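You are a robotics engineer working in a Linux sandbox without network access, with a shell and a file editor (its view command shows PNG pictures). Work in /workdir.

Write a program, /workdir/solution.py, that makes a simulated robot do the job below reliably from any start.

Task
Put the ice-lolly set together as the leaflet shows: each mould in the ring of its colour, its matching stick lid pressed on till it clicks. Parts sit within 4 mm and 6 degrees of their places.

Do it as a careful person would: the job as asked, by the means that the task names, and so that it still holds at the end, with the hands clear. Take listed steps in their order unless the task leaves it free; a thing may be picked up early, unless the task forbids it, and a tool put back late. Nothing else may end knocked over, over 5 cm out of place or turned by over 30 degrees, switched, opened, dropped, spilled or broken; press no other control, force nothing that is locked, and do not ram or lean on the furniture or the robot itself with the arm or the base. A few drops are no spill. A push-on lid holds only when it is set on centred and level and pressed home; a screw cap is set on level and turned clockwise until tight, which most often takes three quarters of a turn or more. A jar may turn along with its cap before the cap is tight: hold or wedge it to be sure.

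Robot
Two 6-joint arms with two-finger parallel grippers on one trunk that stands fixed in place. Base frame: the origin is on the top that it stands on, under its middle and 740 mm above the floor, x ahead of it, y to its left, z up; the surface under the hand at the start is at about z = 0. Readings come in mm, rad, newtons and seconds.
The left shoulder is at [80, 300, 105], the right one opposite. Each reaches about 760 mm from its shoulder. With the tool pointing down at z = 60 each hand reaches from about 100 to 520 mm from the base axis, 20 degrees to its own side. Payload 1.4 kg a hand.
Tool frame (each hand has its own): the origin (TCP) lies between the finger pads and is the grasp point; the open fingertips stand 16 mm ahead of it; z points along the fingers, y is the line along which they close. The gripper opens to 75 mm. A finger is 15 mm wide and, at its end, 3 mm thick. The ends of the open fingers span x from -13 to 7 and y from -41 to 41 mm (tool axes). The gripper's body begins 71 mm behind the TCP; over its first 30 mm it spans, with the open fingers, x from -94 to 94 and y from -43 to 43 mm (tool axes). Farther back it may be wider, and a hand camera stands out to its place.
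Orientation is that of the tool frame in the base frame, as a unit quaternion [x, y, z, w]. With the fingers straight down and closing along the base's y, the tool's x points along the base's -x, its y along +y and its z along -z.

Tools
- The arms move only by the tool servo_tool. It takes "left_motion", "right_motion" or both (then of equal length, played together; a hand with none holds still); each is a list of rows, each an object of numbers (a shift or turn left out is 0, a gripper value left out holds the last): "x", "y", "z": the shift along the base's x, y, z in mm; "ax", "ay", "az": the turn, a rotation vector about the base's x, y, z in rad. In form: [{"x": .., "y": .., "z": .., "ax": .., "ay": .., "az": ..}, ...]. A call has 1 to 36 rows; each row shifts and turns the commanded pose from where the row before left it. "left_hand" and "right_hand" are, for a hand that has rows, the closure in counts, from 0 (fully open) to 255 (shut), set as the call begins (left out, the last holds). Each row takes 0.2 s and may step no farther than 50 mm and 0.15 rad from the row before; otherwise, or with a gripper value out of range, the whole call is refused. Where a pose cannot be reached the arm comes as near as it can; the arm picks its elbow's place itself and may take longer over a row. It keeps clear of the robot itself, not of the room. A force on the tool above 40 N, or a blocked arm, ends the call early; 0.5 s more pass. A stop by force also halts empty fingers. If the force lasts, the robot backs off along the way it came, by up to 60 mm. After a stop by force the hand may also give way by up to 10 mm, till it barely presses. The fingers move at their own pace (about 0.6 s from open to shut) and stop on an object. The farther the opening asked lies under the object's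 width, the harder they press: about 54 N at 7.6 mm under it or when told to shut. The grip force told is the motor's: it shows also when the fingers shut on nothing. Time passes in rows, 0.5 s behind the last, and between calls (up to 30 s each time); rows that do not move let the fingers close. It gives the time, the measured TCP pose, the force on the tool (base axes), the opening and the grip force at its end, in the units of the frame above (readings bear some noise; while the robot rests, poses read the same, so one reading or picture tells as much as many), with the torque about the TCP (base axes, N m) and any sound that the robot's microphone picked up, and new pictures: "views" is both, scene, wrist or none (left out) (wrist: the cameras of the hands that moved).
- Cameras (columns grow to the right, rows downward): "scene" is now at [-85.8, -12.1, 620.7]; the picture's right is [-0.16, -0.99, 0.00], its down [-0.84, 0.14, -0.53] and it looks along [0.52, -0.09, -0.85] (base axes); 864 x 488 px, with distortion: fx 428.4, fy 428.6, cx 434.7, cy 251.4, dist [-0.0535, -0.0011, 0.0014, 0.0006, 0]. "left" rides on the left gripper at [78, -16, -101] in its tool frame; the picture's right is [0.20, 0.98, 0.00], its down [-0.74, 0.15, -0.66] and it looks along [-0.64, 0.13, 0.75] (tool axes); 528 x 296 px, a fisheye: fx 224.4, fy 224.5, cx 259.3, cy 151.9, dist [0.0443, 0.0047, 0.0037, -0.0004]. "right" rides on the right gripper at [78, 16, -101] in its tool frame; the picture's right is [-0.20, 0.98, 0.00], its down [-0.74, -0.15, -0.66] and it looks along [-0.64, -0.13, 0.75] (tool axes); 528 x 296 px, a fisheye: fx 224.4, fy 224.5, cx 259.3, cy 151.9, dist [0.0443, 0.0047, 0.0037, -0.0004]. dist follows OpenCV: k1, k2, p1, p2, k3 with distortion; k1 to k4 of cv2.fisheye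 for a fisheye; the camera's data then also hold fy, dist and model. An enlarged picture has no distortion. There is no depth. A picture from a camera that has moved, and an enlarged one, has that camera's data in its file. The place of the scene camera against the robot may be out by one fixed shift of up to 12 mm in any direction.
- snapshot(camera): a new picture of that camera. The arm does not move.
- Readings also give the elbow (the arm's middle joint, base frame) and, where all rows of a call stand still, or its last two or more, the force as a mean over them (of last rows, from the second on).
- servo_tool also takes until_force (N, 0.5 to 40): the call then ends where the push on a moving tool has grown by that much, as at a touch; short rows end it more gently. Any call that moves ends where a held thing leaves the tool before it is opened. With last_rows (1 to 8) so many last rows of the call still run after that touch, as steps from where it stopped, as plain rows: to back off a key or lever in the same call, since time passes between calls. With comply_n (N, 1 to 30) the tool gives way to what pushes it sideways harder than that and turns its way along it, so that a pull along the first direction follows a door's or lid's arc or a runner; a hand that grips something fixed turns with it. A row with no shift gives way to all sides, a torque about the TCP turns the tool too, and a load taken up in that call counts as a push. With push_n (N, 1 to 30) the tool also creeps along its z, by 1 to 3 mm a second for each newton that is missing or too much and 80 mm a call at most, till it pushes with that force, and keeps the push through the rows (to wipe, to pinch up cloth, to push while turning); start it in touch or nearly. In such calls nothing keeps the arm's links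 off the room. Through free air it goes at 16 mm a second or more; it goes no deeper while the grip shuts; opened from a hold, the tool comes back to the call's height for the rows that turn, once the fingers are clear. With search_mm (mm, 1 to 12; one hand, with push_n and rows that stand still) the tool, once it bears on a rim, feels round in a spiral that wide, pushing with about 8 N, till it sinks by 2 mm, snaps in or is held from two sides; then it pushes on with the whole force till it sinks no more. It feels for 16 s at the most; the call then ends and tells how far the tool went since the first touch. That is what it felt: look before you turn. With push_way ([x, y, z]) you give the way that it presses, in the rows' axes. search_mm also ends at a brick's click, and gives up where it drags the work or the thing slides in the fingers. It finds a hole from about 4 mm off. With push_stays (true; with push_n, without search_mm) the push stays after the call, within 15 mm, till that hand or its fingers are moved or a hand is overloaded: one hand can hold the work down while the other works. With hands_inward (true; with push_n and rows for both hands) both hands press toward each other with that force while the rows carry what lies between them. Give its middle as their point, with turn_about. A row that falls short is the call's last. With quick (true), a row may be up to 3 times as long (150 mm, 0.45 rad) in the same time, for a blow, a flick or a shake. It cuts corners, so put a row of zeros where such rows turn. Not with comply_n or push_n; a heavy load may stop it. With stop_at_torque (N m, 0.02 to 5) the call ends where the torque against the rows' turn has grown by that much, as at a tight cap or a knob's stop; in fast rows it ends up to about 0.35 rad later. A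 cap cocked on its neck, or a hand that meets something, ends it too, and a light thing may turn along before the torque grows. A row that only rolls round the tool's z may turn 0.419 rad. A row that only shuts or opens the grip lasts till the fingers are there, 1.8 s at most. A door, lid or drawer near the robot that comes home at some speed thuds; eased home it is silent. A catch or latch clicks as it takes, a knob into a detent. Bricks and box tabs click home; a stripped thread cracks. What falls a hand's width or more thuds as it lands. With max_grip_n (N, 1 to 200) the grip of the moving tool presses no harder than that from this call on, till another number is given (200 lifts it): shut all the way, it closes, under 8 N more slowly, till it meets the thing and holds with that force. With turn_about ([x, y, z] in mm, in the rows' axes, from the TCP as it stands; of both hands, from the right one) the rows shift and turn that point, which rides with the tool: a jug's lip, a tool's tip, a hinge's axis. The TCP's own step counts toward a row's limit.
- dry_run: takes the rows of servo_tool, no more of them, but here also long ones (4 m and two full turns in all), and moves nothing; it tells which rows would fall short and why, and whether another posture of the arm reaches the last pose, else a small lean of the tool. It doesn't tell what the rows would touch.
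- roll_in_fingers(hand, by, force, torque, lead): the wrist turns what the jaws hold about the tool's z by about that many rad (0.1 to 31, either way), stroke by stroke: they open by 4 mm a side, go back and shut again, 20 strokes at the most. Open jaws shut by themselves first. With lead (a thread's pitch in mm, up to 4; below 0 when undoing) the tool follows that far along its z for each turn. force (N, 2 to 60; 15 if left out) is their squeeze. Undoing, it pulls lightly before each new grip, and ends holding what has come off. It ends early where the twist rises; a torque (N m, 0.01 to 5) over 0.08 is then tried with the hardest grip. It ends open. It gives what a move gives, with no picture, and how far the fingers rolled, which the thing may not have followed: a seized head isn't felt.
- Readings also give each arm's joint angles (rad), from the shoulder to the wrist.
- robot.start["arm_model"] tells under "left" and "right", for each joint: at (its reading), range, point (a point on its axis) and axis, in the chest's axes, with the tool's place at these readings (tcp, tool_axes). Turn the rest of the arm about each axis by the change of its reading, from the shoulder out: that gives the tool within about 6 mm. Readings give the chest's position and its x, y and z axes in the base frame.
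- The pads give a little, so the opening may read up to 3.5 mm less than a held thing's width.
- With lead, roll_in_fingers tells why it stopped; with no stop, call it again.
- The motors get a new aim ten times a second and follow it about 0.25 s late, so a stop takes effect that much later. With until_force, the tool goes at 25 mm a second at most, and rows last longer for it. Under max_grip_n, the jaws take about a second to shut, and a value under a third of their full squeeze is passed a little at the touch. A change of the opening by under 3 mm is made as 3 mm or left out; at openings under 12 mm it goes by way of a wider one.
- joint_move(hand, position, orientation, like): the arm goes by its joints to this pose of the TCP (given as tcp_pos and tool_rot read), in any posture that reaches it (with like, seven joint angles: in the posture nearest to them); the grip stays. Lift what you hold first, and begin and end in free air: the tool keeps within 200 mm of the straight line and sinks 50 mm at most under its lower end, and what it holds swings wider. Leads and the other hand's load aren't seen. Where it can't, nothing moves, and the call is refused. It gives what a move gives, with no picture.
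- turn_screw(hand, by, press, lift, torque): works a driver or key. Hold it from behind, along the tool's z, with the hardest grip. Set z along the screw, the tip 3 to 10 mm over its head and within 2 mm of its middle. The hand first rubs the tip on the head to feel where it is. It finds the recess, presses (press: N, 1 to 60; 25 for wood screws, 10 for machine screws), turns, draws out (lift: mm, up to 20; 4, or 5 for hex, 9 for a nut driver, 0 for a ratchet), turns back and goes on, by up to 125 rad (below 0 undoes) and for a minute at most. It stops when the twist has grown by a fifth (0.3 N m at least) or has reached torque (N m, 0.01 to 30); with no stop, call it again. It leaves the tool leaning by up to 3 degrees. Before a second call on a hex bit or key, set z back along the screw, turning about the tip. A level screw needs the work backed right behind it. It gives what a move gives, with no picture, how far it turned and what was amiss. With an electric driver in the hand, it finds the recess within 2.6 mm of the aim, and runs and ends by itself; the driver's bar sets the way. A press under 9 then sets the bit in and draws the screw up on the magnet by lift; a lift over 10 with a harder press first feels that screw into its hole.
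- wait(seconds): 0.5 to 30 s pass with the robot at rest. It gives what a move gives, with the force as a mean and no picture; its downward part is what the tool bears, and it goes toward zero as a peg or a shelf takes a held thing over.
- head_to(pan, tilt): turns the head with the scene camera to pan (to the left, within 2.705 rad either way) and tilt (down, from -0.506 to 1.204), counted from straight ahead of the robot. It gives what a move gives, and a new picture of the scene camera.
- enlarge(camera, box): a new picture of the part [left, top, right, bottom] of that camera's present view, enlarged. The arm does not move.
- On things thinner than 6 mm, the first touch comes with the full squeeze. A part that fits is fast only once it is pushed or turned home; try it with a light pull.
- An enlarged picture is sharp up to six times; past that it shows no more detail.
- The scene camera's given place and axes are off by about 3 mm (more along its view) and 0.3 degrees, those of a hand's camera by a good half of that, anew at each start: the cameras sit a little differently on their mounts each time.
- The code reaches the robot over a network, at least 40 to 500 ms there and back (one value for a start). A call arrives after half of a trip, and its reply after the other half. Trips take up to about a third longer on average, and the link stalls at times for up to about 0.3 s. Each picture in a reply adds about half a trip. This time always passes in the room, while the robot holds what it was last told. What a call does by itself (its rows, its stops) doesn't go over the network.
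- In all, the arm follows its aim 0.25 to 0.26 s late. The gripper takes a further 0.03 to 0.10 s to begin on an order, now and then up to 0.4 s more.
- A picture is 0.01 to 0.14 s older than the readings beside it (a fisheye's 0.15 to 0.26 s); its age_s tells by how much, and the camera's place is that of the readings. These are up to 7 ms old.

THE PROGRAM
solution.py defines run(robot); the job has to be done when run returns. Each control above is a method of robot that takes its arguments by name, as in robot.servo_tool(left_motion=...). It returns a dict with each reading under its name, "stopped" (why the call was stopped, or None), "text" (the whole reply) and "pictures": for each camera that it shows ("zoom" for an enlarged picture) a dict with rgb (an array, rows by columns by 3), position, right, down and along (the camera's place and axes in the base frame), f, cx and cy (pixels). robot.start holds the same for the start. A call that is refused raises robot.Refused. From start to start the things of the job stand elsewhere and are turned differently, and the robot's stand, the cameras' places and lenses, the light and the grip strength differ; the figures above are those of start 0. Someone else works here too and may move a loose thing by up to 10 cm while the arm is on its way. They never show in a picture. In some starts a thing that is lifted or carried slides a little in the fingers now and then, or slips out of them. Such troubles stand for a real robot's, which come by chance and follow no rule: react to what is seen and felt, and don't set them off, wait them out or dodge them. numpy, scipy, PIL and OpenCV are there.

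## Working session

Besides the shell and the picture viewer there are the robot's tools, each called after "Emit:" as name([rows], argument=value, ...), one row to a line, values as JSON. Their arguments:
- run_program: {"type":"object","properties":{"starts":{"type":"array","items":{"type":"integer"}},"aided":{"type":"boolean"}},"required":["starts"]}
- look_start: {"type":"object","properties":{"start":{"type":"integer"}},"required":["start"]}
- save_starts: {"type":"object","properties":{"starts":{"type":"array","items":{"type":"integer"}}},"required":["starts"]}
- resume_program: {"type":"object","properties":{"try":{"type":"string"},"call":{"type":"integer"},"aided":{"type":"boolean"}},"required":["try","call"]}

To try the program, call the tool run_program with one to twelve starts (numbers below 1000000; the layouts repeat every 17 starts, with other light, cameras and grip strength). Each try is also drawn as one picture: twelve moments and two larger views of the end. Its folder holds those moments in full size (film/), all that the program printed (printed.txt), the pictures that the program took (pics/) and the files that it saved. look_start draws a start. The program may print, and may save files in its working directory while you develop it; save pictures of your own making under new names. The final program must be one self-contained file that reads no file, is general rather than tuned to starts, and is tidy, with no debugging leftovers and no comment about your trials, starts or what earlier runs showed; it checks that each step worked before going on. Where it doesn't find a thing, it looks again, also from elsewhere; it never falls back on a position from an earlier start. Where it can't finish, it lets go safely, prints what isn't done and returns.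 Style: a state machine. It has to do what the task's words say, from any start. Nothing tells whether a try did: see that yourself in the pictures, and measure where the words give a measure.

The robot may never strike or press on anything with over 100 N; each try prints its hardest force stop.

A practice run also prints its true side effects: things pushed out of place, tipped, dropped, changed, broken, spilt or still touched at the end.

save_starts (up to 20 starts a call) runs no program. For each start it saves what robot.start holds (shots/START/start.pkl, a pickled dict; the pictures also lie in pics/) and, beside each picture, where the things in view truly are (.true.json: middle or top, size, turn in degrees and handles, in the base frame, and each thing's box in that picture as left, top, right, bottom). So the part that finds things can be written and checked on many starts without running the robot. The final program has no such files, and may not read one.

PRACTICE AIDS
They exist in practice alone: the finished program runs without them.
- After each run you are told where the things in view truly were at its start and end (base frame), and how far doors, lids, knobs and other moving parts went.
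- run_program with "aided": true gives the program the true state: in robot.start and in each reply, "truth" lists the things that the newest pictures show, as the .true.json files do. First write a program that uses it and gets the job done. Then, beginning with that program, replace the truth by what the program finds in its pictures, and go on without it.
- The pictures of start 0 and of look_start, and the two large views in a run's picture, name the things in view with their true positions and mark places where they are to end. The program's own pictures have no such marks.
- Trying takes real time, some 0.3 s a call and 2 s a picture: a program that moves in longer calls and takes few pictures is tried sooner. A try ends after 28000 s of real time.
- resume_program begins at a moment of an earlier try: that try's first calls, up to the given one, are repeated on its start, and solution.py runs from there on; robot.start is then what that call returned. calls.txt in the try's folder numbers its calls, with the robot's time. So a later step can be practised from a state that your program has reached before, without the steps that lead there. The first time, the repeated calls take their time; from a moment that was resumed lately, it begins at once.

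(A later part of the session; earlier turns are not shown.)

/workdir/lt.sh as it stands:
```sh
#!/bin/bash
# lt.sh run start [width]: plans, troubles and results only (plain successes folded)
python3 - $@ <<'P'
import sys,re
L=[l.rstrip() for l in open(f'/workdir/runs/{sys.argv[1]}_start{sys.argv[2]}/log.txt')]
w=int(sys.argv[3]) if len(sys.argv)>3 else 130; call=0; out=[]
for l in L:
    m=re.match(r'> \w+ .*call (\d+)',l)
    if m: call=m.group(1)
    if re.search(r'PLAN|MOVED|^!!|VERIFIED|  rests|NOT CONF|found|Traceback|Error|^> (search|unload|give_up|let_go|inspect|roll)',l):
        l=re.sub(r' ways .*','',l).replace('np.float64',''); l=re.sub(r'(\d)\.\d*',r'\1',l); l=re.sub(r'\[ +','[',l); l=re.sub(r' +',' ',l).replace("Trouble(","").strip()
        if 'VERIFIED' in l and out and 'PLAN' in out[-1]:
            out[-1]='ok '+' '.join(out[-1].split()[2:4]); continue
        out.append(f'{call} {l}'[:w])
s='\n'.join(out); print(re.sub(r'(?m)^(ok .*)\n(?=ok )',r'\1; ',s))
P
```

```bash
cd /workdir && sed -n 125,176p src/p1_geometry.py; cat src/p6_planning.py
```

```text
HANDS = ("left", "right")
ARM_BASE = {"left": np.array([60.0, 300.0, 0.0]), "right": np.array([60.0, -300.0, 0.0])}
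SHOULDER = np.array([20.0, 0.0, 105.1])
UPPER_ARM = 264.0
FOREARM = np.array([-60.0, 0.0, 245.0])
WRIST = 73.6
TOOL = np.array([44.0, 0.0, 166.7])
JOINT_LOW = np.array([-2.58, -1.535, 0.035, -1.535, -1.535, -2.059])
JOINT_HIGH = np.array([2.58, 2.059, 3.054, 1.535, 1.535, 2.059])


def joints_from_reading(hand, reading):
    mirror = 1.0 if hand == "right" else -1.0
    a = np.asarray(reading, float)
    return np.array([mirror * a[0], a[1], a[3], a[4], mirror * (a[5] - np.pi / 2), mirror * a[6]])


def link_frames(hand, q):
    """Frames at the six joints and at the TCP."""
    q = np.asarray(q, float)
    frames = [shifted(spin(2, q[..., 0]), ARM_BASE[hand])]
    steps = ((SHOULDER, 1), (UPPER_ARM * EZ, 1), (FOREARM, 1), (WRIST * EZ, 0), (0 * EZ, 2))
    for k, (offset, axis) in enumerate(steps):
        frames.append(frames[-1] @ shifted(spin(axis, q[..., k + 1]), offset))
    frames.append(frames[-1] @ pose(TOOL))
    return frames


def forward(hand, q):
    return link_frames(hand, q)[-1]


def inverse(hand, T):
    """Joint angles for tool poses, and how far (about rad) the arm is from being stretched or folded."""
    R = T[..., :3, :3]
    w = T[..., :3, 3] - R @ TOOL - ARM_BASE[hand]
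    base = np.arctan2(w[..., 1], w[..., 0])
    M = spin(2, -base)[..., :3, :3] @ R
    pitch = (np.arctan2(M[..., 0, 2], M[..., 2, 2]) + 0.5) % (2 * np.pi) - 0.5
    yaw = -np.arcsin(np.clip(M[..., 1, 2], -1, 1))
    roll = np.arctan2(M[..., 1, 0], M[..., 1, 1])
    out = np.hypot(w[..., 0], w[..., 1])
    r = out - SHOULDER[0] - WRIST * np.sin(pitch)
    z = w[..., 2] - SHOULDER[2] - WRIST * np.cos(pitch)
    span, fore = np.hypot(r, z) + 1e-9, norm(FOREARM)
    bend = np.arccos(np.clip((span ** 2 - UPPER_ARM ** 2 - fore ** 2) / (2 * UPPER_ARM * fore), -1, 1))
    shoulder = np.arctan2(r, z) - np.arctan2(fore * np.sin(bend), UPPER_ARM + fore * np.cos(bend))
    elbow = bend - np.arctan2(FOREARM[0], FOREARM[2])
    q = np.stack([base, shoulder, elbow, pitch - shoulder - elbow, yaw, roll], -1)
    stretch = np.where(bend > 0, bend - 0.3, (UPPER_ARM + fore - span) / 200 - 0.3)
    return q, np.minimum(stretch / 2, (out - 90) / 200)


# ---------------------------------------------------------------------------
# Planning ways through free space
# ---------------------------------------------------------------------------

RANDOM = np.random.default_rng(0)
NOTHING = np.zeros((0, 3))
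PARK = np.array([0.0, -0.7, 1.9, -0.6, 0.0, 0.0])


def shortest_way(nodes, free):
    """The nodes on the shortest free way from the first joint vector to the second, or None."""
    lengths = norm((nodes[:, None] - nodes) * (400, 450, 350, 220, 170, 100)) + 20
    checked = set()
    for _ in range(200):
        before = dijkstra(lengths, indices=1, return_predecessors=True)[1]
        if before[0] < 0:
            break
        way = [0]
        while way[-1] != 1:
            way.append(before[way[-1]])
        for a, b in zip(way, way[1:]):
            if (a, b) not in checked and not free(np.linspace(nodes[a], nodes[b], 3 + int(lengths[a, b] / 12))).all():
                lengths[a, b] = lengths[b, a] = 0
                break
            checked.add((a, b))
        else:
            return nodes[way[1:]]
    return None


# The robot refuses to come nearer to its own mast and links than this.
MAST_GUARD = (None, Round([(560, 64), (60, 64)]), MODELS["robot"][0][2])
LINK_GUARD = 15.0


class Space:
    """What one arm has to keep clear of."""

    def __init__(self, arm, members):
        self.arm, self.members, self.obstacles = arm, members, Obstacles(members)

    def plus(self, members):
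        return Space(self.arm, self.members + members)

    def own_gaps(self, frames, points):
        return np.minimum(UPPER_LINK.distance(apply(inv(frames[1]), points)),
                          PEDESTAL.distance(apply(inv(frames[0]), points)))

    def gaps(self, q, opening, enough):
        """The least gap round the arm at each joint vector."""
        centres, radii, frames = self.arm.spheres(q, opening)
        own = self.own_gaps(frames, centres[:, len(LINKS):]) - radii[len(LINKS):] - LINK_GUARD
        return np.minimum(self.obstacles.clearance(centres, radii, enough), own.min(-1))

    def load_gaps(self, q, load, enough):
        """The least gap round the points that the hand carries."""
        if len(load) == 0:
            return np.full(len(q), float(enough))
        frames = self.arm.frames(q)
        points = apply(frames[-1], load)
        return np.minimum(self.obstacles.clearance(points, 0.0, enough), self.own_gaps(frames, points).min(-1))

    def travel(self, goal, load=NOTHING, margin=25.0):
        """Corners of a way to a joint vector. Near both ends it may be as tight as the ends are."""
        arm = self.arm
        ends = np.array([arm.target, goal])
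        probes = np.array([(0, 0, 0), (90, 0, -110), (-90, 0, -70)])

        def gaps(q):
            return np.minimum(self.gaps(q, arm.opening, margin), self.load_gaps(q, load, margin))

        end_gaps, end_points = gaps(ends), apply(arm.tool(ends), probes)
        end_gaps, least_room = np.minimum(end_gaps, 0.8 * end_gaps), min(0.0, arm.solve(arm.tool(ends))[1].min())

        def free(q):
            tools = arm.tool(q)
            away = norm(apply(tools, probes)[:, None] - end_points).min(-1)
            needed = np.minimum(share * margin, (end_gaps + 0.15 * share ** 2 * away).min(-1)) - 0.5
            return (gaps(q) >= needed) & (arm.solve(tools)[1] > least_room - 1e-6)

        def inside(q):
            return np.clip(q, JOINT_LOW + 0.04, JOINT_HIGH - 0.04)

        lifted = [inside(arm.solve(shifted(arm.tool(ends), height * EZ))[0]) for height in (30, 65, 110, 170)]
        raised = np.vstack([ends, *lifted, *(inside(ends - (0, turn, 0, 0, 0, 0)) for turn in (0.15, 0.4))])
        for share, spread in ((1.0, 0.0), (1.0, 0.25), (0.7, 0.12), (0.7, 0.5), (0.45, 0.12), (0.45, 0.35)):
            a, b = raised[RANDOM.integers(len(raised), size=(2, 160))]
            nodes = inside(a + RANDOM.uniform(0, 1, a.shape) ** 2 * (b - a) + RANDOM.normal(0, spread, a.shape))
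            way = shortest_way(np.vstack([raised, nodes[free(nodes)][:35]]) if spread else raised, free)
            if way is not None:
                return way
        raise Trouble(f"the {arm.hand} arm finds no free way")

    def lookouts(self, points, margin):
        """Free postures, and how large (1 at 200 mm, 0 if not at all) each point shows to the hand's camera."""
        arm = self.arm
        q = RANDOM.uniform((-1.4, -0.8, 0.8, -0.3, -1.1, -1.9), (1.4, 1.2, 2.5, 1.45, 1.1, 1.9), (40000, 6))
        tools = arm.tool(q)
        keep = (tools[:, 2, 3] > 60) & (tools[:, 2, 3] < 330) & (tools[:, 2, 2] < -0.2)
        q, cameras = q[keep], arm.camera(q[keep])
        x, y, z = np.moveaxis(apply(inv(cameras), points), -1, 0)
        beside_gripper = y < -0.1 * z
        seen = (np.abs(x) < 1.2 * z) & (y > -0.68 * z) & beside_gripper & (z > 140) & (z < 400)
        size = seen * 200 / np.maximum(norm(np.stack([x, y, z], -1)), 170)
        keep = np.argsort(-size.sum(1))[:900]
        keep = keep[(self.gaps(q[keep], OPEN, margin) >= margin) & (arm.solve(arm.tool(q[keep]))[1] > 0.05)]
        q, size, eyes = q[keep], size[keep], cameras[keep, :3, 3]
        rows, columns = np.nonzero(size)
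        line = points[columns, None] + unit(eyes[rows] - points[columns])[:, None] * np.arange(10, 140, 6.0)[:, None]
        size[rows, columns] *= self.obstacles.clearance(line, 0.0, 3.0) >= 3
        return q, size


# ---------------------------------------------------------------------------
# Planning how to take a part and how to put it down
# ---------------------------------------------------------------------------

# Where a part may be held: height along its axis, width, and how much less sure that hold is.
HOLDS = {"mould": ((-7, 42, 0.0), (-36, 36, 0.3)),
         "lid": ((16, 16, 0.0), (22, 16, 0.0), (28, 16, 0.2), (1, 43, 0.7), (-28, 8, 0.5)),
         "plate": ((20, 8, 0.0), (23, 8, 0.2))}
SPARE_OPENING = 14.0
SIDES = spin(2, np.arange(24) * np.pi / 12)


class Grips:
    """Tool poses in a part's frame, with the part's width there and the risk of each."""

    def __init__(self, poses, widths, risks):
        self.poses, self.widths, self.risks = np.array(poses), np.array(widths, float), np.array(risks, float)
        self.lean = np.arctan2(-self.poses[:, 2, 0], -self.poses[:, 2, 2])


def all_grips(arm, kind):
    """The grips at which the gripper touches the part only with its pads. A lean above 0 has the camera low."""
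    part = Thing(kind, HERE)
    flips, depths = ((0.0,), (0, 5, 9)) if part.shape else ((0.0, np.pi), (0,))
    leans = rad(np.arange(-157.5, 160, 7.5 if kind != "mould" else 15) - (7.5 if kind == "mould" else 0))
    rows = [(spin(2, flip) @ pose(height * EZ) @ spin(1, np.pi - lean) @ pose(-depth * EZ), width, risk + (depth / 13) ** 2)
            for (height, width, risk), flip, depth, lean in product(HOLDS[kind], flips, depths, leans)]
    poses, widths, risks = (np.array(column) for column in zip(*rows))
    body = Obstacles(part.placed())
    gaps = [body.clearance(apply(poses, arm.gripper_points(widths + spare)), arm.gripper[:, 3], 5.0) for spare in (4, SPARE_OPENING)]
    keep = np.minimum(*gaps) > 1.6
    return Grips(poses[keep], widths[keep], risks[keep])


def seating_risks(kind, grips):
    """How much each grip adds to the risk of seating the part. Seen from straight above, a part hides its seat."""
    risks = ((grips.lean - rad(30)) / rad(55 if kind == "lid" else 80)) ** 2
    risks += 3.0 * (np.abs(grips.lean + rad(37)) < rad(20)) * (kind != "plate")
    return np.where((grips.widths == 16) | (kind != "lid"), risks, np.inf)


def crowding(gap, room):
    """The risk of a pose that leaves the arm that gap (mm) and its joints that room (rad)."""
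    return (3.5 / (np.maximum(gap, 0.5) + 1)) ** 2 + 30 * np.maximum(0.5 - gap, 0) + (0.07 / room) ** 2


class Stance:
    """A tool pose on a part, with the corners of the ways out of it for the empty and the loaded hand.

    With a stroke, the fingers do not close: one of them rolls the part along through those shifts.
    """

    def __init__(self, space, part, part_T, tool, width, least_opening, stroke=None):
        self.space, self.arm, self.part_T, self.tool = space, space.arm, part_T, tool
        self.width, self.least_opening, self.stroke = width, least_opening, stroke
        self.around = space.plus(part.placed(part_T))
        self.empty = way_out(self.around, tool, least_opening, NOTHING, False)
        if stroke:
            self.loaded = self.empty and way_out(space, shifted(tool, stroke[-1]), width, NOTHING, False)
        else:
            load, upright = apply(inv(tool) @ part_T, part.skin()), part_T[2, 2] > 0.93
            self.loaded = self.empty and way_out(space, tool, width, load, upright)

    def __bool__(self):
        return bool(self.loaded)

    def opening(self):
        """The opening that leaves the fingers as far from other things as from the part."""
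        q, _ = along(self.arm, self.tool, self.empty)
        extras = [extra for extra in (18, 12, 6) if self.around.gaps(q, self.least_opening + extra, 2.0).min() > 1.5
                  and self.space.gaps(q, self.least_opening + extra, 15.0).min() >= extra / 2 + 3 and not self.stroke]
        return self.least_opening + max(extras, default=0)

    def is_free(self):
        q, room = along(self.arm, self.tool, self.empty)
        return room.min() > 0.005 and self.space.gaps(q, self.arm.opening, 2.0).min() > -1.5


class Place:
    """A part at one pose, with the risk of every grip from every side for one arm."""

    def __init__(self, space, part, T, grips, wanted=True):
        self.space, self.part, self.T, self.grips, self.stances = space, part, T, grips, {}
        arm = space.arm
        self.tools = T @ (SIDES if part.shape else SIDES[:1]) @ grips.poses[:, None]
        self.risks = np.full(self.tools.shape[:2], np.inf)
        low = apply(self.tools, arm.gripper[arm.gripper[:, 3] > 16, :3])[..., 2].min(-1)
        grip, side = np.nonzero((low > 18) & np.reshape(wanted, (-1, 1)))
        q, room = arm.solve(self.tools[grip, side])
        grip, side, q, room = (column[room > 0.03] for column in (grip, side, q, room))
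        if len(q):
            gap = space.gaps(q, grips.widths[grip] + SPARE_OPENING, 15.0)
            self.risks[grip, side] = np.where(gap > 0.5, crowding(gap, room), np.inf)

    def stance(self, grip):
        """The best side for a grip if it has ways out; if not, that side is struck off."""
        side = self.risks[grip].argmin()
        if (grip, side) not in self.stances:
            width = self.grips.widths[grip]
            self.stances[grip, side] = Stance(self.space, self.part, self.T, self.tools[grip, side], width, width + SPARE_OPENING)
        if not self.stances[grip, side]:
            self.risks[grip, side] = np.inf
        return self.stances[grip, side]


def along(arm, tool, way):
    """Solves the arm's joints for a tool that is shifted through the corners of a way."""
    shifts = np.vstack([dots(a, b, 7.0) for a, b in zip([0 * EZ] + way, way)])
    return arm.solve(shifted(np.tile(tool, (len(shifts), 1, 1)), shifts))


def way_out(space, tool, opening, load, upright):
    """Shifts of the tool that lead into free space and are nowhere much tighter than the start."""
    back = -tool[:3, 2]
    turns = np.arctan2(back[1], back[0]) + np.array(sorted(range(-7, 9), key=abs)) * np.pi / 8
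    level = np.c_[np.cos(turns), np.sin(turns), 0 * turns]
    if upright:
        ways = [[height * EZ] for height in (34, 50, 66, 82, 98)]
    elif len(load):
        ways = [[30 * EZ], [8 * EZ, 8 * EZ + 40 * back], [55 * EZ], [16 * EZ]]
        ways += [[up * EZ, 3 * EZ + d * way, 18 * EZ + d * way] for up in (3, 0) for d in (25, 40, 60, 90) for way in level]
    else:
        ways = [[d * unit(back + up * EZ)] for d in (55, 75, 40) for up in (0, 1, 100)]
        ways += [[d * back, d * back + 35 * EZ] for d in (20, 45)]
        ways += [[d * way, d * way + 25 * back] for d in (30, 60) for way in level]
    for way in ways:
        q, room = along(space.arm, tool, way)
        if room.min() > 0.02:
            gaps = space.gaps(q, opening, 15.0)
            if gaps.min() > min(0.7 * gaps[0], 4.0) and gaps[-1] >= (8 if len(load) else 14):
                gaps = space.load_gaps(q, load, 15.0)
                may_be_in_hole = upright and way[-1][2] < 60 and np.ptp(load, axis=0).max() < 150
                if (upright or gaps.min() > min(gaps[0], 0.0) - 0.7) and gaps[-1] > (12.5 if may_be_in_hole else 6):
                    return way
    return None


# Stretches of a part by which it may be worked out of a tight place: two heights along its axis, its width
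# there, and how far (rad) the fingers' closing line may slant along the axis.
STRETCHES = {"mould": ((-10, -4, 42, 0.35), (-52, -22, 36, 0.45)), "plate": (),
             "lid": ((-46, -16, 8, 0.6), (12, 31, 16, 0.6), (1, 3, 43, 0.25))}
STROKE, DIP = 40.0, 9.0


def improved(rate, limits, strides):
    """Random trials within limits, each bettered in ever smaller steps. rate gives their risks and more."""
    low, high = np.array(limits, float).T
    best = RANDOM.uniform(low, high, (12000, len(low)))
    best = best[np.argsort(rate(*best.T)[0])[:16]]
    for scale in np.geomspace(1.5, 0.1, 24):
        changes = RANDOM.normal(0, scale, (20,) + best.shape) * strides * (np.arange(20) > 0)[:, None, None]
        trials = np.clip(best + changes, low, high)
        best = trials[rate(*trials.reshape(-1, len(low)).T)[0].reshape(20, -1).argmin(0), np.arange(len(best))]
    return zip(*rate(*best.T))


def passage_risks(arm, stations):
    """The risk of each trial, given its stations: the space, the tool's pose and the opening at each."""
    solved = [arm.solve(tools) for _, tools, _ in stations]
    room = np.min([room for _, room in solved], 0)
    risks, good = np.full(len(room), np.inf), np.flatnonzero(room > 0.03)
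    if len(good):
        gaps = [space.gaps(q[good], openings[good], 15.0) for (space, _, openings), (q, _) in zip(stations, solved)]
        risks[good] = crowding(np.min(gaps, 0), room[good])
    return risks


def pinches(space, part, low, high, width, leeway):
    """Rough holds on a stretch of a part, each as its risk and what makes up its stance."""
    arm, around, body = space.arm, space.plus(part.placed()), Obstacles(Thing(part.kind, HERE).placed())

    def rate(height, side, skew, lean, depth, spare):
        def grips(slant):
            poses = spin(2, side) @ shifted(spin(0, slant) @ spin(1, lean), height[:, None] * EZ)
            return shifted(poses, -depth[:, None] * poses[:, :3, 2])

        tools = part.T @ grips(skew * leeway)
        risks = passage_risks(arm, [(around, tools, width + spare), (space, tools, width + spare / 2),
                                    (space, tools, width + 0 * spare), (space, tools @ pose(-40 * EZ), width + spare)])
        good = np.isfinite(risks)
        shut = body.clearance(apply(grips(0.0)[good], arm.gripper_points(width + 4.0)), arm.gripper[:, 3], 1.6)
        risks[good] += 30 * (1.6 - shut)
        return risks + skew ** 2 + (depth / 13) ** 2, tools, width + spare

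    limits = ((low, high), (-4, 4), (-1, 1), (-4, 4), (-3, 11), (6, 34))
    return [(risk, space, tool, width, opening) for risk, tool, opening in improved(rate, limits, (2, 0.1, 0.2, 0.1, 2, 3))]


def strokes(space, part, way, low, high, width):
    """Strokes that lay a finger over a stretch of a lying part and roll it along a level way, given as for pinches."""
    arm, around = space.arm, space.plus(part.placed())
    stroke, ends = [-DIP * EZ, STROKE * way - DIP * EZ, STROKE * way], arm.gripper[:, 2] > -25

    def rate(height, beyond, above, turn, pitch, roll, across):
        spot, opening = apply(part.T, height[:, None] * EZ), np.abs(across)
        tools = spin(2, np.arctan2(-way[1], -way[0]) + turn) @ spin(1, np.pi / 2 + pitch) @ spin(2, roll)
        tip = spot + beyond[:, None] * unit(tools[:, :3, 2] * (1, 1, 0)) + above[:, None] * EZ
        tools = shifted(tools, tip - 14 * tools[:, :3, 2] - across[:, None] / 2 * tools[:, :3, 1])
        risks = passage_risks(arm, [(around, tools @ pose(-back * EZ), opening) for back in (0, 10, 22, 40)]
                              + [(space, shifted(tools, shift), opening) for shift in np.linspace(*stroke[:2], 3)])
        finger = apply(shifted(tools, stroke[0]), arm.gripper_points(opening)[:, ends])
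        pressed_in = width / 2 - np.min(norm(finger - spot[:, None]) - arm.gripper[ends, 3], 1)
        return risks + np.maximum(DIP / 2 - pressed_in, 0) ** 2 + (8 / beyond) ** 2 + turn ** 2, tools, opening

    limits = ((low, high), (6, 22), (0, 20 + width / 2), (-0.8, 0.8), (0.2, 1.2), (-4, 4), (-OPEN, OPEN))
    return [(risk, space, tool, opening, opening, stroke)
            for risk, tool, opening in improved(rate, limits, (2, 2, 2, 0.1, 0.05, 0.1, 5))]


def squared(hold):
    """How a round part lies in the hand once the pads have turned it square to them."""
    axis, origin = hold[:3, 2], hold[:3, 3]
    square = axis * ((0, 1, 0) if abs(axis[1]) > 0.7 else (1, 0, 1))
    return turned(hold, turn_from_to(axis, square), origin + ((6 * EZ - origin) @ axis) * axis)


class Move:
    """One carry of a part: where it is taken and, if that is settled, where it is put."""

    def __init__(self, risk, take, put):
        self.risk, self.take, self.put = risk, take, put


def best_move(starts, ends, extra, limit):
    """The least risky carry between two places, each given for both arms."""
    for _ in range(60):
        totals = [start.risks.min(1) + end.risks.min(1) + start.grips.risks + extra(start.grips) for start, end in zip(starts, ends)]
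        k = int(np.argmin([total.min() for total in totals]))
        grip = totals[k].argmin()
        if not totals[k][grip] < limit:
            break
        take = starts[k].stance(grip)
        put = take and ends[k].stance(grip)
        if put:
            return Move(totals[k][grip], take, put)
    return None


RESTS = {"mould": [resting_pose("mould", 0, 0)] * 3 + [resting_pose("mould", 86.3, 0)], "plate": [pose(6 * EZ)],
         "lid": [resting_pose("lid", 71, 0), resting_pose("lid", 112.4, 0)]}


def free_spots(part, things, keep_off, eye):
    """Poses on the table or a board, well clear of everything and in sight of the scene camera."""
    faces = [thing.placed()[0] for thing in things if thing.kind in ("table", "mould rack", "lid rack")]
    others = Obstacles([member for member in members_of(things, part) + keep_off
                        if all(member[1] is not face for _, face, _ in faces)])
    skin, rests = part.skin(14.0), RESTS[part.kind]
    middle = np.flatnonzero(norm(skin[:, :2]) < (np.inf if part.shape else 25))
    for x, y, yaw in RANDOM.uniform((130, -640, 0), (560, 520, 2 * np.pi), (6000, 3)):
        T = flat_pose(x, y, 0, yaw) @ rests[RANDOM.integers(len(rests))]
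        table, *boards = [np.max(np.abs(apply(inv(F) @ T, skin) - face.middle)[:, :2] - face.half[:2], 1)
                          for _, face, F in faces]
        if table.max() < -60 and all(beyond[middle].max() < -10 or beyond.min() > 10 for beyond in boards):
            T = shifted(T, BOARD_TOP * any(beyond.min() < 0 for beyond in boards) * EZ)
            sight_line = part.middle(T) + np.outer(np.arange(30, 200, 8.0), unit(eye - part.middle(T)))
            if (others.clearance(apply(T, skin), 0.0, 25.0) >= (25 if part.shape else 12)
                    and others.clearance(sight_line, 0.0, 12.0) >= 12):
                yield T


REGRIP_RISK, GOOD_RISK, POOR_RISK, DEAD_END_RISK, WORST_RISK = 1.2, 2.5, 3.5, 9.0, 16.0


class Planner:
    """Chooses the next carry of a part, given everything on the table."""

    def __init__(self, arms, things):
        self.arms, self.things = arms, things
        self.grips = {(arm, kind): all_grips(arm, kind) for arm in arms for kind in HOLDS}
        self.eye = None
        self.failed = []

    def space(self, arm, *without):
        other_arm = [member for other in self.arms if other is not arm for member in other.members()]
        return Space(arm, members_of(self.things, *without) + other_arm + [MAST_GUARD])

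    def places(self, part, T, also=(), wanted=(True, True)):
        places = [Place(self.space(arm, part).plus(list(also)), part, T, self.grips[arm, part.kind], some)
                  for arm, some in zip(self.arms, wanted)]
        for place in places:
            place.risks += self.distrust(place.tools)
        return places

    def distrust(self, tools):
        """The added risk of tool poses like those with which a part could not be taken."""
        return sum(2.0 * (norm(tools[..., :3, :] @ (0, 0, -60, 1) - apply(tool, -60 * EZ)) < 25) for tool in self.failed)

    def to_seat(self, part, seat, limit):
        """The carry to the seat or, if that is much safer, to a spot from which the seat is easily reached."""
        starts, ends = self.places(part, part.T), self.places(part, seat)
        direct = best_move(starts, ends, lambda grips: seating_risks(part.kind, grips), limit)
        if direct and direct.risk < GOOD_RISK:
            return direct
        risk = min(self.pick_risk(part), limit)
        rough = risk > POOR_RISK and self.extricate(part, risk - REGRIP_RISK)
        if rough or risk == limit:
            return rough
        return self.aside(part, seat, [], direct.risk - REGRIP_RISK if direct else WORST_RISK) or direct

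    def rolling_ways(self, part):
        """The ways along which a lying part is free to roll, each with the risk of taking it afterwards."""
        others, skin = Obstacles(members_of(self.things, part)), apply(part.T, part.skin())
        for way in np.outer((1, -1), unit(np.cross(part.T[:3, 2], EZ))) if abs(part.T[2, 2]) < 0.7 else ():
            gaps = others.clearance(skin + np.linspace(0, STROKE, 5)[:, None, None] * way, 0.0, 1.0)
            if gaps.min() > min(gaps[0], 0.0) - 1.5:
                yield way, min(self.pick_risk(part, T=shifted(part.T, STROKE * way)), WORST_RISK)

    def extricate(self, part, limit):
        """A rough hold or a stroke with which a part can be got out of a tight place."""
        choices = list(product([self.space(arm, part) for arm in self.arms], STRETCHES[part.kind]))
        trials = [trial for space, stretch in choices for trial in pinches(space, part, *stretch)]
        trials += [(risk + REGRIP_RISK + onward / 2, *how) for way, onward in self.rolling_ways(part) if onward < limit
                   for space, stretch in choices if stretch[2] < 40 for risk, *how in strokes(space, part, way, *stretch[:3])]
        trials = [(risk + self.distrust(tool), space, tool, *rest) for risk, space, tool, *rest in trials]
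        for risk, space, *how in sorted(trials, key=lambda trial: trial[0]):
            take = risk < limit and Stance(space, part, part.T, *how)
            if take:
                return Move(risk, take, None)
        return None

    def aside(self, part, seat, keep_off, limit=WORST_RISK):
        """The carry to a free spot for which the risk of this and the following carry is least."""
        starts, ends = self.places(part, part.T), self.places(part, seat)
        if not best_move(starts, starts, lambda grips: 0.0, 2 * limit):
            return None
        wanted = [np.isfinite(np.minimum(a.risks.min(1), b.risks.min(1))) for a, b in zip(starts, ends)]
        best = None
        for count, T in enumerate(free_spots(part, self.things, keep_off, self.eye)):
            if count > (200 if limit > DEAD_END_RISK or not best else 70 if limit > GOOD_RISK else 0):
                break
            spots = self.places(part, T, keep_off, wanted)
            second = best_move(spots, ends, lambda grips: seating_risks(part.kind, grips), min(limit, DEAD_END_RISK))
            onward = second.risk if second else DEAD_END_RISK
            first = onward < limit and best_move(starts, spots, lambda grips: 0.0, limit - onward)
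            if first:
                best, limit = first, first.risk + onward
        return best

    def pick_risk(self, part, also=(), T=None):
        places = self.places(part, part.T if T is None else T, also)
        move = best_move(places, places, lambda grips: 0.0, WORST_RISK)
        return move.risk if move else np.inf

    def stance_for(self, arm, part, hold, width, T, limit):
        """How the arm can put down at a pose a part that it holds in that way."""
        places = [Place(self.space(arm, part), part, T, Grips([inv(hold)], [width], [0.0]))]
        move = best_move(places, places, lambda grips: 0.0, 2 * limit)
        return move and move.put

    def set_down(self, arm, part, hold, width, seat):
        """Where the arm can lay down the part in its hand, if need be from a small height, to take it again."""
        spots, ends = list(islice(free_spots(part, self.things, [], self.eye), 300)), self.places(part, seat)
        best, least = None, np.inf
        for height in (0, 4, 10):
            for T in spots:
                put = self.stance_for(arm, part, hold, width, shifted(T, height * EZ), GOOD_RISK if height < 10 else WORST_RISK)
                if put:
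                    onward = best_move(self.places(part, T), ends, lambda grips: seating_risks(part.kind, grips), DEAD_END_RISK)
                    risk = height / 4 + (onward.risk if onward else DEAD_END_RISK + min(self.pick_risk(part, T=T), WORST_RISK))
                    if risk < least:
                        best, least = put, risk
                if least < GOOD_RISK + height / 4:
                    return best
        return best
```

```bash
cd /workdir && for s in 44 56 41 46 48; do echo "=== $s"; ./lt.sh 038 $s 150; done
```

```text
=== 44
ok plate [293; ok yellow mould; ok orange mould; ok red mould; ok purple mould
171 PLAN blue mould [626 215 18] t85 left w42 lean 120 r1 to [191 115 21] t86
179 MOVED blue lolly mould [625, 216, 18] -> [628, 214, 26] t 85 call 180
188 !! release 'the left arm was stopped: stopped in row 7 (left hand): the force on the tool passed its limit at 46 N (the readings are from after th
190 !! recover 'the left arm was stopped: stopped in row 5 (left hand): the force on the tool passed its limit at 43 N (the readings are from after th
ok blue mould; ok green mould; ok yellow lid
290 PLAN orange lid [413 -217 24] t113 right w8 lean 113 r2 to [226 -44 20] t71
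308 rests orange lid [229 -51 17] t71
ok orange lid
342 PLAN red lid [491 -594 24 ] t112 right w43 lean -67 r1 to [259 -358 28] t71
360 rests red lid [253 -365 25] t71
ok red lid
396 PLAN purple lid [507 -634 24 ] t112 right w8 lean -58 r0 to PINCH
407 > unload purple lid call 407
417 rests purple lid [193 -122 24] t113
420 PLAN purple lid [193 -122 24] t113 right w16 lean 82 r2 to SEAT
434 !! seat_lid 'the purple lid did not go down into its place')
466 VERIFIED purple lid [335 -140 89 ] t0
ok blue lid; ok green lid
=== 56
37 fit11 NOT CONFIRMED purple lid [414 -651 24 ] t112 ((120), (102))
49 > inspect orange lid call 49
49 found orange lid [516 -219 17 ] t71
ok plate [242; ok yellow mould
101 fit30 NOT CONFIRMED purple lid [414 -651 24 ] t112 ((126), (78))
111 PLAN orange mould [428 -87 23] t73 right w36 lean -60 r0 to [312 -591 93 ] t0
130 rests orange mould [312 -595 48] t1
133 fit37 NOT CONFIRMED purple lid [414 -651 24 ] t112 ((90), (99))
ok orange mould
165 fit46 NOT CONFIRMED purple lid [414 -651 24 ] t112 ((132), (102))
ok red mould
196 fit55 NOT CONFIRMED purple lid [414 -651 24 ] t112 ((135), (99))
ok purple mould
229 fit64 NOT CONFIRMED purple lid [414 -651 24 ] t112 ((144), (81))
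ok blue mould
265 fit73 NOT CONFIRMED purple lid [414 -651 24 ] t112 ((120), (102))
ok green mould
302 fit82 NOT CONFIRMED purple lid [414 -651 24 ] t112 ((138), (81))
ok yellow lid
339 fit92 NOT CONFIRMED purple lid [414 -651 24 ] t112 ((135), (90))
349 PLAN orange lid [516 -219 17 ] t71 right w16 lean 75 r1 to SEAT
362 !! seat_lid 'the orange lid has been pushed round in the fingers')
371 fit100 NOT CONFIRMED purple lid [414 -651 24 ] t112 ((135), (90))
388 fit113 NOT CONFIRMED purple lid [414 -651 24 ] t112 ((123), (102))
407 !! seat_lid 'the orange lid did not go down into its place')
417 fit120 NOT CONFIRMED purple lid [414 -651 24 ] t112 ((135), (93))
434 fit133 NOT CONFIRMED purple lid [414 -651 24 ] t112 ((129), (78))
444 > unload orange lid call 444
456 rests orange lid [176 -614 24] t70
458 fit139 NOT CONFIRMED purple lid [414 -651 24 ] t112 ((138), (87))
ok orange mould
485 fit146 NOT CONFIRMED purple lid [414 -651 24 ] t112 ((132), (93))
ok orange lid
524 fit156 NOT CONFIRMED purple lid [414 -651 24 ] t112 ((129), (90))
534 PLAN red lid [545 -653 24] t113 right w8 lean 90 r2 to [181 -430 20] t71
551 rests red lid [181 -426 14] t70
553 fit163 NOT CONFIRMED purple lid [414 -651 24 ] t112 ((132), (81))
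ok red lid
590 fit173 NOT CONFIRMED purple lid [414 -651 24 ] t112 ((141), (78))
600 PLAN purple lid [414 -651 24 ] t112 right w16 lean 120 r1 to [350 -490 28] t71
618 rests purple lid [352 -483 24] t71
ok purple lid; ok blue lid; ok green lid
=== 41
40 PLAN plate [277 -221 14] t0 right w8 lean 0 r0 to SEAT
48 !! grasp 'the right arm was stopped: stopped in row 9 (right hand): the held thing left the tool; the commanded pose is now the measured one')
ok plate [278; ok yellow mould; ok orange mould; ok red mould; ok purple mould; ok blue mould; ok green mould
239 > inspect yellow lid call 239
239 found yellow lid [475 -447 24] t113
242 PLAN yellow lid [475 -447 24] t113 right w16 lean 120 r1 to [157 -92 20] t71
257 rests yellow lid [150 -99 16] t70
ok yellow lid; ok orange lid
320 PLAN red lid [318 -421 31] t127 right w43 lean 113 r1 to [146 -102 20] t71
331 !! carry 'the right arm was stopped: out of reach')
343 > unload red lid call 343
350 rests red lid [357 -359 20] t67
ok red lid
387 PLAN purple lid [605 -532 24 ] t112 right w8 lean -67 r1 to [252 -73 20] t71
399 > unload purple lid call 399
407 rests purple lid [136 -444 24] t108
ok purple lid
439 PLAN blue lid [462 -30 24] t113 right w16 lean 112 r1 to [181 -114 20] t71
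457 rests blue lid [173 -117 18] t71
460 PLAN blue lid [173 -117 18] t71 left w16 lean 45 r0 to SEAT
474 !! seat_lid 'the blue lid has been pushed round in the fingers')
498 !! seat_lid 'the blue lid has been pushed round in the fingers')
522 !! seat_lid 'the blue lid has been pushed round in the fingers')
534 > unload blue lid call 534
545 rests blue lid [283 -315 26] t71
ok blue lid; ok green lid
=== 46
36 > inspect blue lid call 36
36 found blue lid [438 -197 23] t113 unsure
39 > inspect blue lid call 39
39 found blue lid [439 -197 23] t113
42 PLAN blue lid [439 -197 23] t113 right w43 lean 120 r1 to [222 -55 20] t71
60 rests blue lid [217 -62 18] t72
ok plate [256; ok yellow mould; ok orange mould; ok red mould; ok purple mould
182 PLAN blue mould [331 145 50] t0 left w42 lean 30 r0 to SEAT
203 MOVED blue lolly mould [301, -80, 69] -> [300, -81, 55] t 0 call 204
205 VERIFIED blue mould [300 -80 54] t0
ok green mould
233 PLAN yellow lid [255 -609 24] t113 right w16 lean 98 r0 to [165 -597 20] t71
251 rests yellow lid [159 -594 15] t70
ok yellow lid
287 PLAN orange lid [491 -109 24] t113 right w43 lean -90 r1 to [138 -552 20] t71
292 !! approach 'the hand met something on its way to the orange lid')
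312 PLAN orange lid [486 -108 24] t113 right w43 lean -113 r1 to [162 -353 20] t71
322 !! carry 'the right arm was stopped: stopped in row 30 (right hand): the held thing left the tool; the commanded pose is now the measured one')
323 MOVED orange stick lid [188, -367, 19] -> [173, -395, 24] t 112 call 324
324 found orange lid [174 -395 24] t113
341 PLAN orange lid [174 -395 24] t113 right w16 lean 98 r1 to [147 -183 20] t71
359 rests orange lid [143 -190 17] t71
ok orange lid
389 PLAN red lid [706 -522 24 ] t113 right w8 lean -60 r0 to PINCH
397 MOVED red stick lid [704, -522, 24] -> [703, -528, 31] t 98 call 398
400 > unload red lid call 400
408 rests red lid [274 -447 34] t119
411 PLAN red lid [274 -447 34] t119 right w8 lean -97 r0 to [268 -400 29 ] t112
428 rests red lid [272 -396 31] t113
431 PLAN red lid [272 -396 31] t113 right w16 lean 68 r2 to SEAT
443 !! seat_lid 'the red lid has been pushed round in the fingers')
480 VERIFIED red lid [392 -15 89 ] t0
ok purple lid; ok blue lid
542 PLAN green lid [384 -629 24] t112 right w8 lean -83 r2 to [270 -312 28] t71
559 rests green lid [264 -306 24] t71
ok green lid
=== 48
ok plate [222
64 PLAN yellow mould [217 326 51 ] t1 left w42 lean 30 r0 to SEAT
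80 MOVED yellow lolly mould [319, -115, 67] -> [319, -115, 55] t 0 call 81
82 VERIFIED yellow mould [319 -114 54] t0
ok orange mould
109 PLAN red mould [218 243 50] t1 left w42 lean 30 r0 to SEAT
121 !! seat_mould 'the left arm was stopped: stopped in row 8 (left hand): the held thing left the tool; the commanded pose is now the measured one')
132 found red mould [316 14 54] t16
ok red mould; ok purple mould; ok blue mould
216 PLAN green mould [470 308 50] t1 left w42 lean 30 r0 to SEAT
239 MOVED green lolly mould [220, 8, 62] -> [223, 7, 55] t 0 call 240
241 VERIFIED green mould [221 8 54] t0
244 PLAN yellow lid [476 -577 23] t112 right w43 lean -67 r2 to [304 -292 28] t71
264 rests yellow lid [307 -284 25] t71
ok yellow lid
298 PLAN orange lid [444 -159 23] t112 right w8 lean -90 r0 to [230 -418 29 ] t112
315 rests orange lid [236 -415 31] t113
318 PLAN orange lid [236 -415 31] t113 right w16 lean 67 r2 to SEAT
324 !! approach 'the hand met something on its way to the orange lid')
345 PLAN orange lid [236 -416 30] t112 right w43 lean -82 r1 to [237 -560 20] t71
360 MOVED orange stick lid [243, -561, 18] -> [245, -555, 18] t 70 call 361
362 rests orange lid [244 -558 17] t70
ok orange lid
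394 PLAN red lid [369 -539 24] t113 right w16 lean 113 r0 to [213 -555 20] t71
413 rests red lid [218 -548 16] t71
ok red lid; ok purple lid
473 PLAN blue lid [450 39 24] t113 left w16 lean 83 r2 to SEAT
486 !! seat_lid 'the blue lid did not go down into its place')
518 VERIFIED blue lid [225 -55 89 ] t0
ok green lid
```

```bash
cd /workdir && awk '/call 171/,/call 205/' runs/038_start44/log.txt | cut -c1-260 | head -50; ls runs/038_start44 | head -5; ls runs/038_start44/*.png runs/038_start44/film | head -30
```

```text
> choose  call 171
  PLAN blue mould [626.  215.7  18.2] t85 left w42 lean 120 r1.4 to [191.2 115.6  21.9] t86 ways at [ -7.8   0.  -11.5] z [0.57, 0.04, -0.82] [[-31, -2, 45]] [[0, 0, 30]] [[0, 0, 30]] [[9, 32, 44]] cpu 2.7
> reach blue mould call 171
   #172 t379.9 l set_fingers 4 {'left_hand': 3} off [ 1.3 -0.6 -3.1] 1.1d F [0.1, 0.7, 0.5] gap 74.6
   #173 t386.2 l sweep 28  off [ 2.4 -0.2  2.9] 1.2d F [0.1, 0.3, 0.5] gap 74.6
  fit53 learn left doubt 7 miss -1.0 marks +1 q [-0.2  0.8  1.   0.7 -0.1 -0.1] err [ 0.2  0.   0.3  2.2 -0.6 -2.7] [9.8 1.  0.9]
   #drift [-0.2 -0.   0.7]
  fit54 reach[0] blue mould at [667.6 219.4  22.2] t85.3 moved [-0.7  1.2  0.4] 0.1d n=127 share=0.84 | vs truth [0.3 0.8 0.7] t86
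> approach blue mould call 175
   #176 t390.6 l approach 14 {'until_force': 12} off [ 0.2 -0.6  2.9] 0.7d F [-3.4, -0.4, 0.2] gap 74.6
   #177 t391.8 l settle 2  off [-1.3 -1.4 -0.4] 0.5d F [-1.8, -0.3, 0.5] gap 74.6
   #178 t392.9 l settle 2  off [ 1.8  0.7 -0.3] 0.3d F [-3.9, 0.4, -0.5] gap 74.6
   #179 t394.0 l settle 2  off [ 0.3 -0.2 -1.2] 0.3d F [0.5, -0.3, 0.1] gap 74.6
> grasp blue mould call 179
  MOVED blue lolly mould [625.0, 216.0, 18.0] -> [628.0, 214.0, 26.0] t 85 call 180
   #180 t395.7 l set_fingers 4 {'left_hand': 255} off [ 0.4 -1.4  1.2] 0.3d F [-2.7, 1.3, -0.5] gap 39.9
   #181 t398.0 l grasp 8  off [-0.  -0.  -1.3] 0.2d F [1.3, -0.7, 0.3] gap 39.9
  fit55 measure_hold[0] blue mould at [669.6 221.3  55.9] t87.7 moved [2.  1.9 5. ] 2.3d n=144 share=0.70 | vs truth [1.2 4.5 1.1] t85
> carry blue mould call 182
   #183 t404.5 l sweep 26  off [-0.6  3.4 -1. ] 2.0d F [0.7, -0.6, 0.4] gap 39.9
   #drift [-0.2 -0.1  0.6]
  fit56 measure_hold[0] blue mould at [187.6  94.3  42.5] t85.4 moved [-1.9  0.1  3.8] 2.5d n=94 share=0.60 | vs truth [-1.   0.4  3.1] t86
> lay_down blue mould call 184
  fit57 learn left doubt 7 miss -1.0 marks +0 q [-0.8 -0.4  2.5  0.5  0.5  0.6] err [ 0.2  0.   0.3  2.2 -0.6 -2.7] [9.8 1.  0.9]
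   #186 t406.5 l settle 2  off [-0.5  0.4 -1.2] 0.5d F [1.2, 0.5, 0.1] gap 39.9
   #187 t407.6 l settle 2  off [ 0.2 -0.3 -0.4] 0.3d F [1.6, 0.4, -0.6] gap 39.9
   #188 t411.2 l lay_down 14 {'until_force': 7} off [-0.3 -2.6  2.4] 0.9d F [-1.5, 2.0, 2.4] gap 39.9 ** stopped in row 14 (left hand): the force on the tool changed by as much as was asked; the commanded pose now lies on the row's line, as far along as the to
> release blue mould call 188
   #189 t412.9 l set_fingers 4 {'left_hand': 65} off [-6.6  0.1  1.2] 1.8d F [-1.2, 1.9, 7.2] gap 55.4
   #190 t414.9 l release 19  off [ -5.1  40.1 -20.7] 6.9d F [-2.3, 4.3, 14.8] gap 55.4 ** stopped in row 7 (left hand): the force on the tool passed its limit at 46 N (the readings are from after the stop); the commanded pose is now the measured one []
!! release Trouble('the left arm was stopped: stopped in row 7 (left hand): the force on the tool passed its limit at 46 N (the readings are from after the stop); the commanded pose is now the measured one')
PRINT release: the left arm was stopped: stopped in row 7 (left hand): the force on the tool passed its limit at 46 N (the readings are from after the stop); the commanded pose is now the measured one
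> recover blue mould call 190
   #191 t416.7 l set_fingers 4 {'left_hand': 3} off [-7.5  0.7 -0.3] 2.5d F [-6.4, 5.4, 18.0] gap 73.9
   #192 t418.2 l recover 19  off [-12.8  38.4 -18.9] 8.6d F [-2.5, 2.9, 15.4] gap 74.2 ** stopped in row 5 (left hand): the force on the tool passed its limit at 43 N (the readings are from after the stop); the commanded pose is now the measured one []
!! recover Trouble('the left arm was stopped: stopped in row 5 (left hand): the force on the tool passed its limit at 43 N (the readings are from after the stop); the commanded pose is now the measured one')
PRINT recover: the left arm was stopped: stopped in row 5 (left hand): the force on the tool passed its limit at 43 N (the readings are from after the stop); the commanded pose is now the measured one
> recover blue mould call 192
> survey  call 192
   #193 t425.1 l sweep 31  off [ 3.4 -1.7 -5.7] 1.8d F [-0.7, 0.0, 0.4] gap 74.6
  fit58 judge blue mould at [187.4 110.8  21.9] t89.2 moved [-3.8 -4.8  0.1] 2.9d n=196 share=0.90 | vs truth [-0.1 -0.9  2.4] t86
> choose  call 202
> audit blue mould call 202
  fit59 judge plate at [381.5 -76.5  55.7] t0.3 moved [ 0.  -0.  -0.3] 0.3d n=591 share=0.73 | vs truth [ 0.5 -0.5 -0.3] t0
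  fit60 judge yellow mould at [ 427.3 -141.3   96.3] t0.5 moved [ 0.2 -0.5 -0.7] 0.5d n=99 share=0.88 | vs truth [ 1.  -0.1 -1.2] t0
  fit61 judge plate at [381.6 -76.5  55.7] t0.3 moved [ 0.   0.  -0.3] 0.3d n=634 share=0.71 | vs truth [ 0.6 -0.5 -0.3] t0
  fit62 judge orange mould at [427.9 -77.3  96.6] t0.5 moved [ 0.4 -0.5 -0.4] 0.5d n=106 share=0.95 | vs truth [ 0.6 -0.1 -0.9] t0
  fit63 judge plate at [381.6 -76.5  55.5] t0.2 moved [ 0.1 -0.  -0.5] 0.2d n=661 share=0.80 | vs truth [ 0.6 -0.5 -0.5] t0
  fit64 judge red mould at [429.3 -11.5  96.9] t1.1 moved [ 1.2  1.3 -0.1] 1.1d n=112 share=0.93 | vs truth [ 0.5 -0.6 -0.6] t0
  fit65 judge plate at [381.5 -76.5  55.6] t0.1 moved [-0.1 -0.  -0.4] 0.1d n=762 share=0.90 | vs truth [ 0.5 -0.5 -0.4] t0
calls.txt
cases.pkl
film
film.png
fit001.jpg
runs/038_start44/film.png

runs/038_start44/film:
00_0s.png
01_76s.png
02_123s.png
03_187s.png
04_280s.png
05_417s.png
06_563s.png
07_742s.png
08_855s.png
09_946s.png
10_1032s.png
11_1092s.png
```

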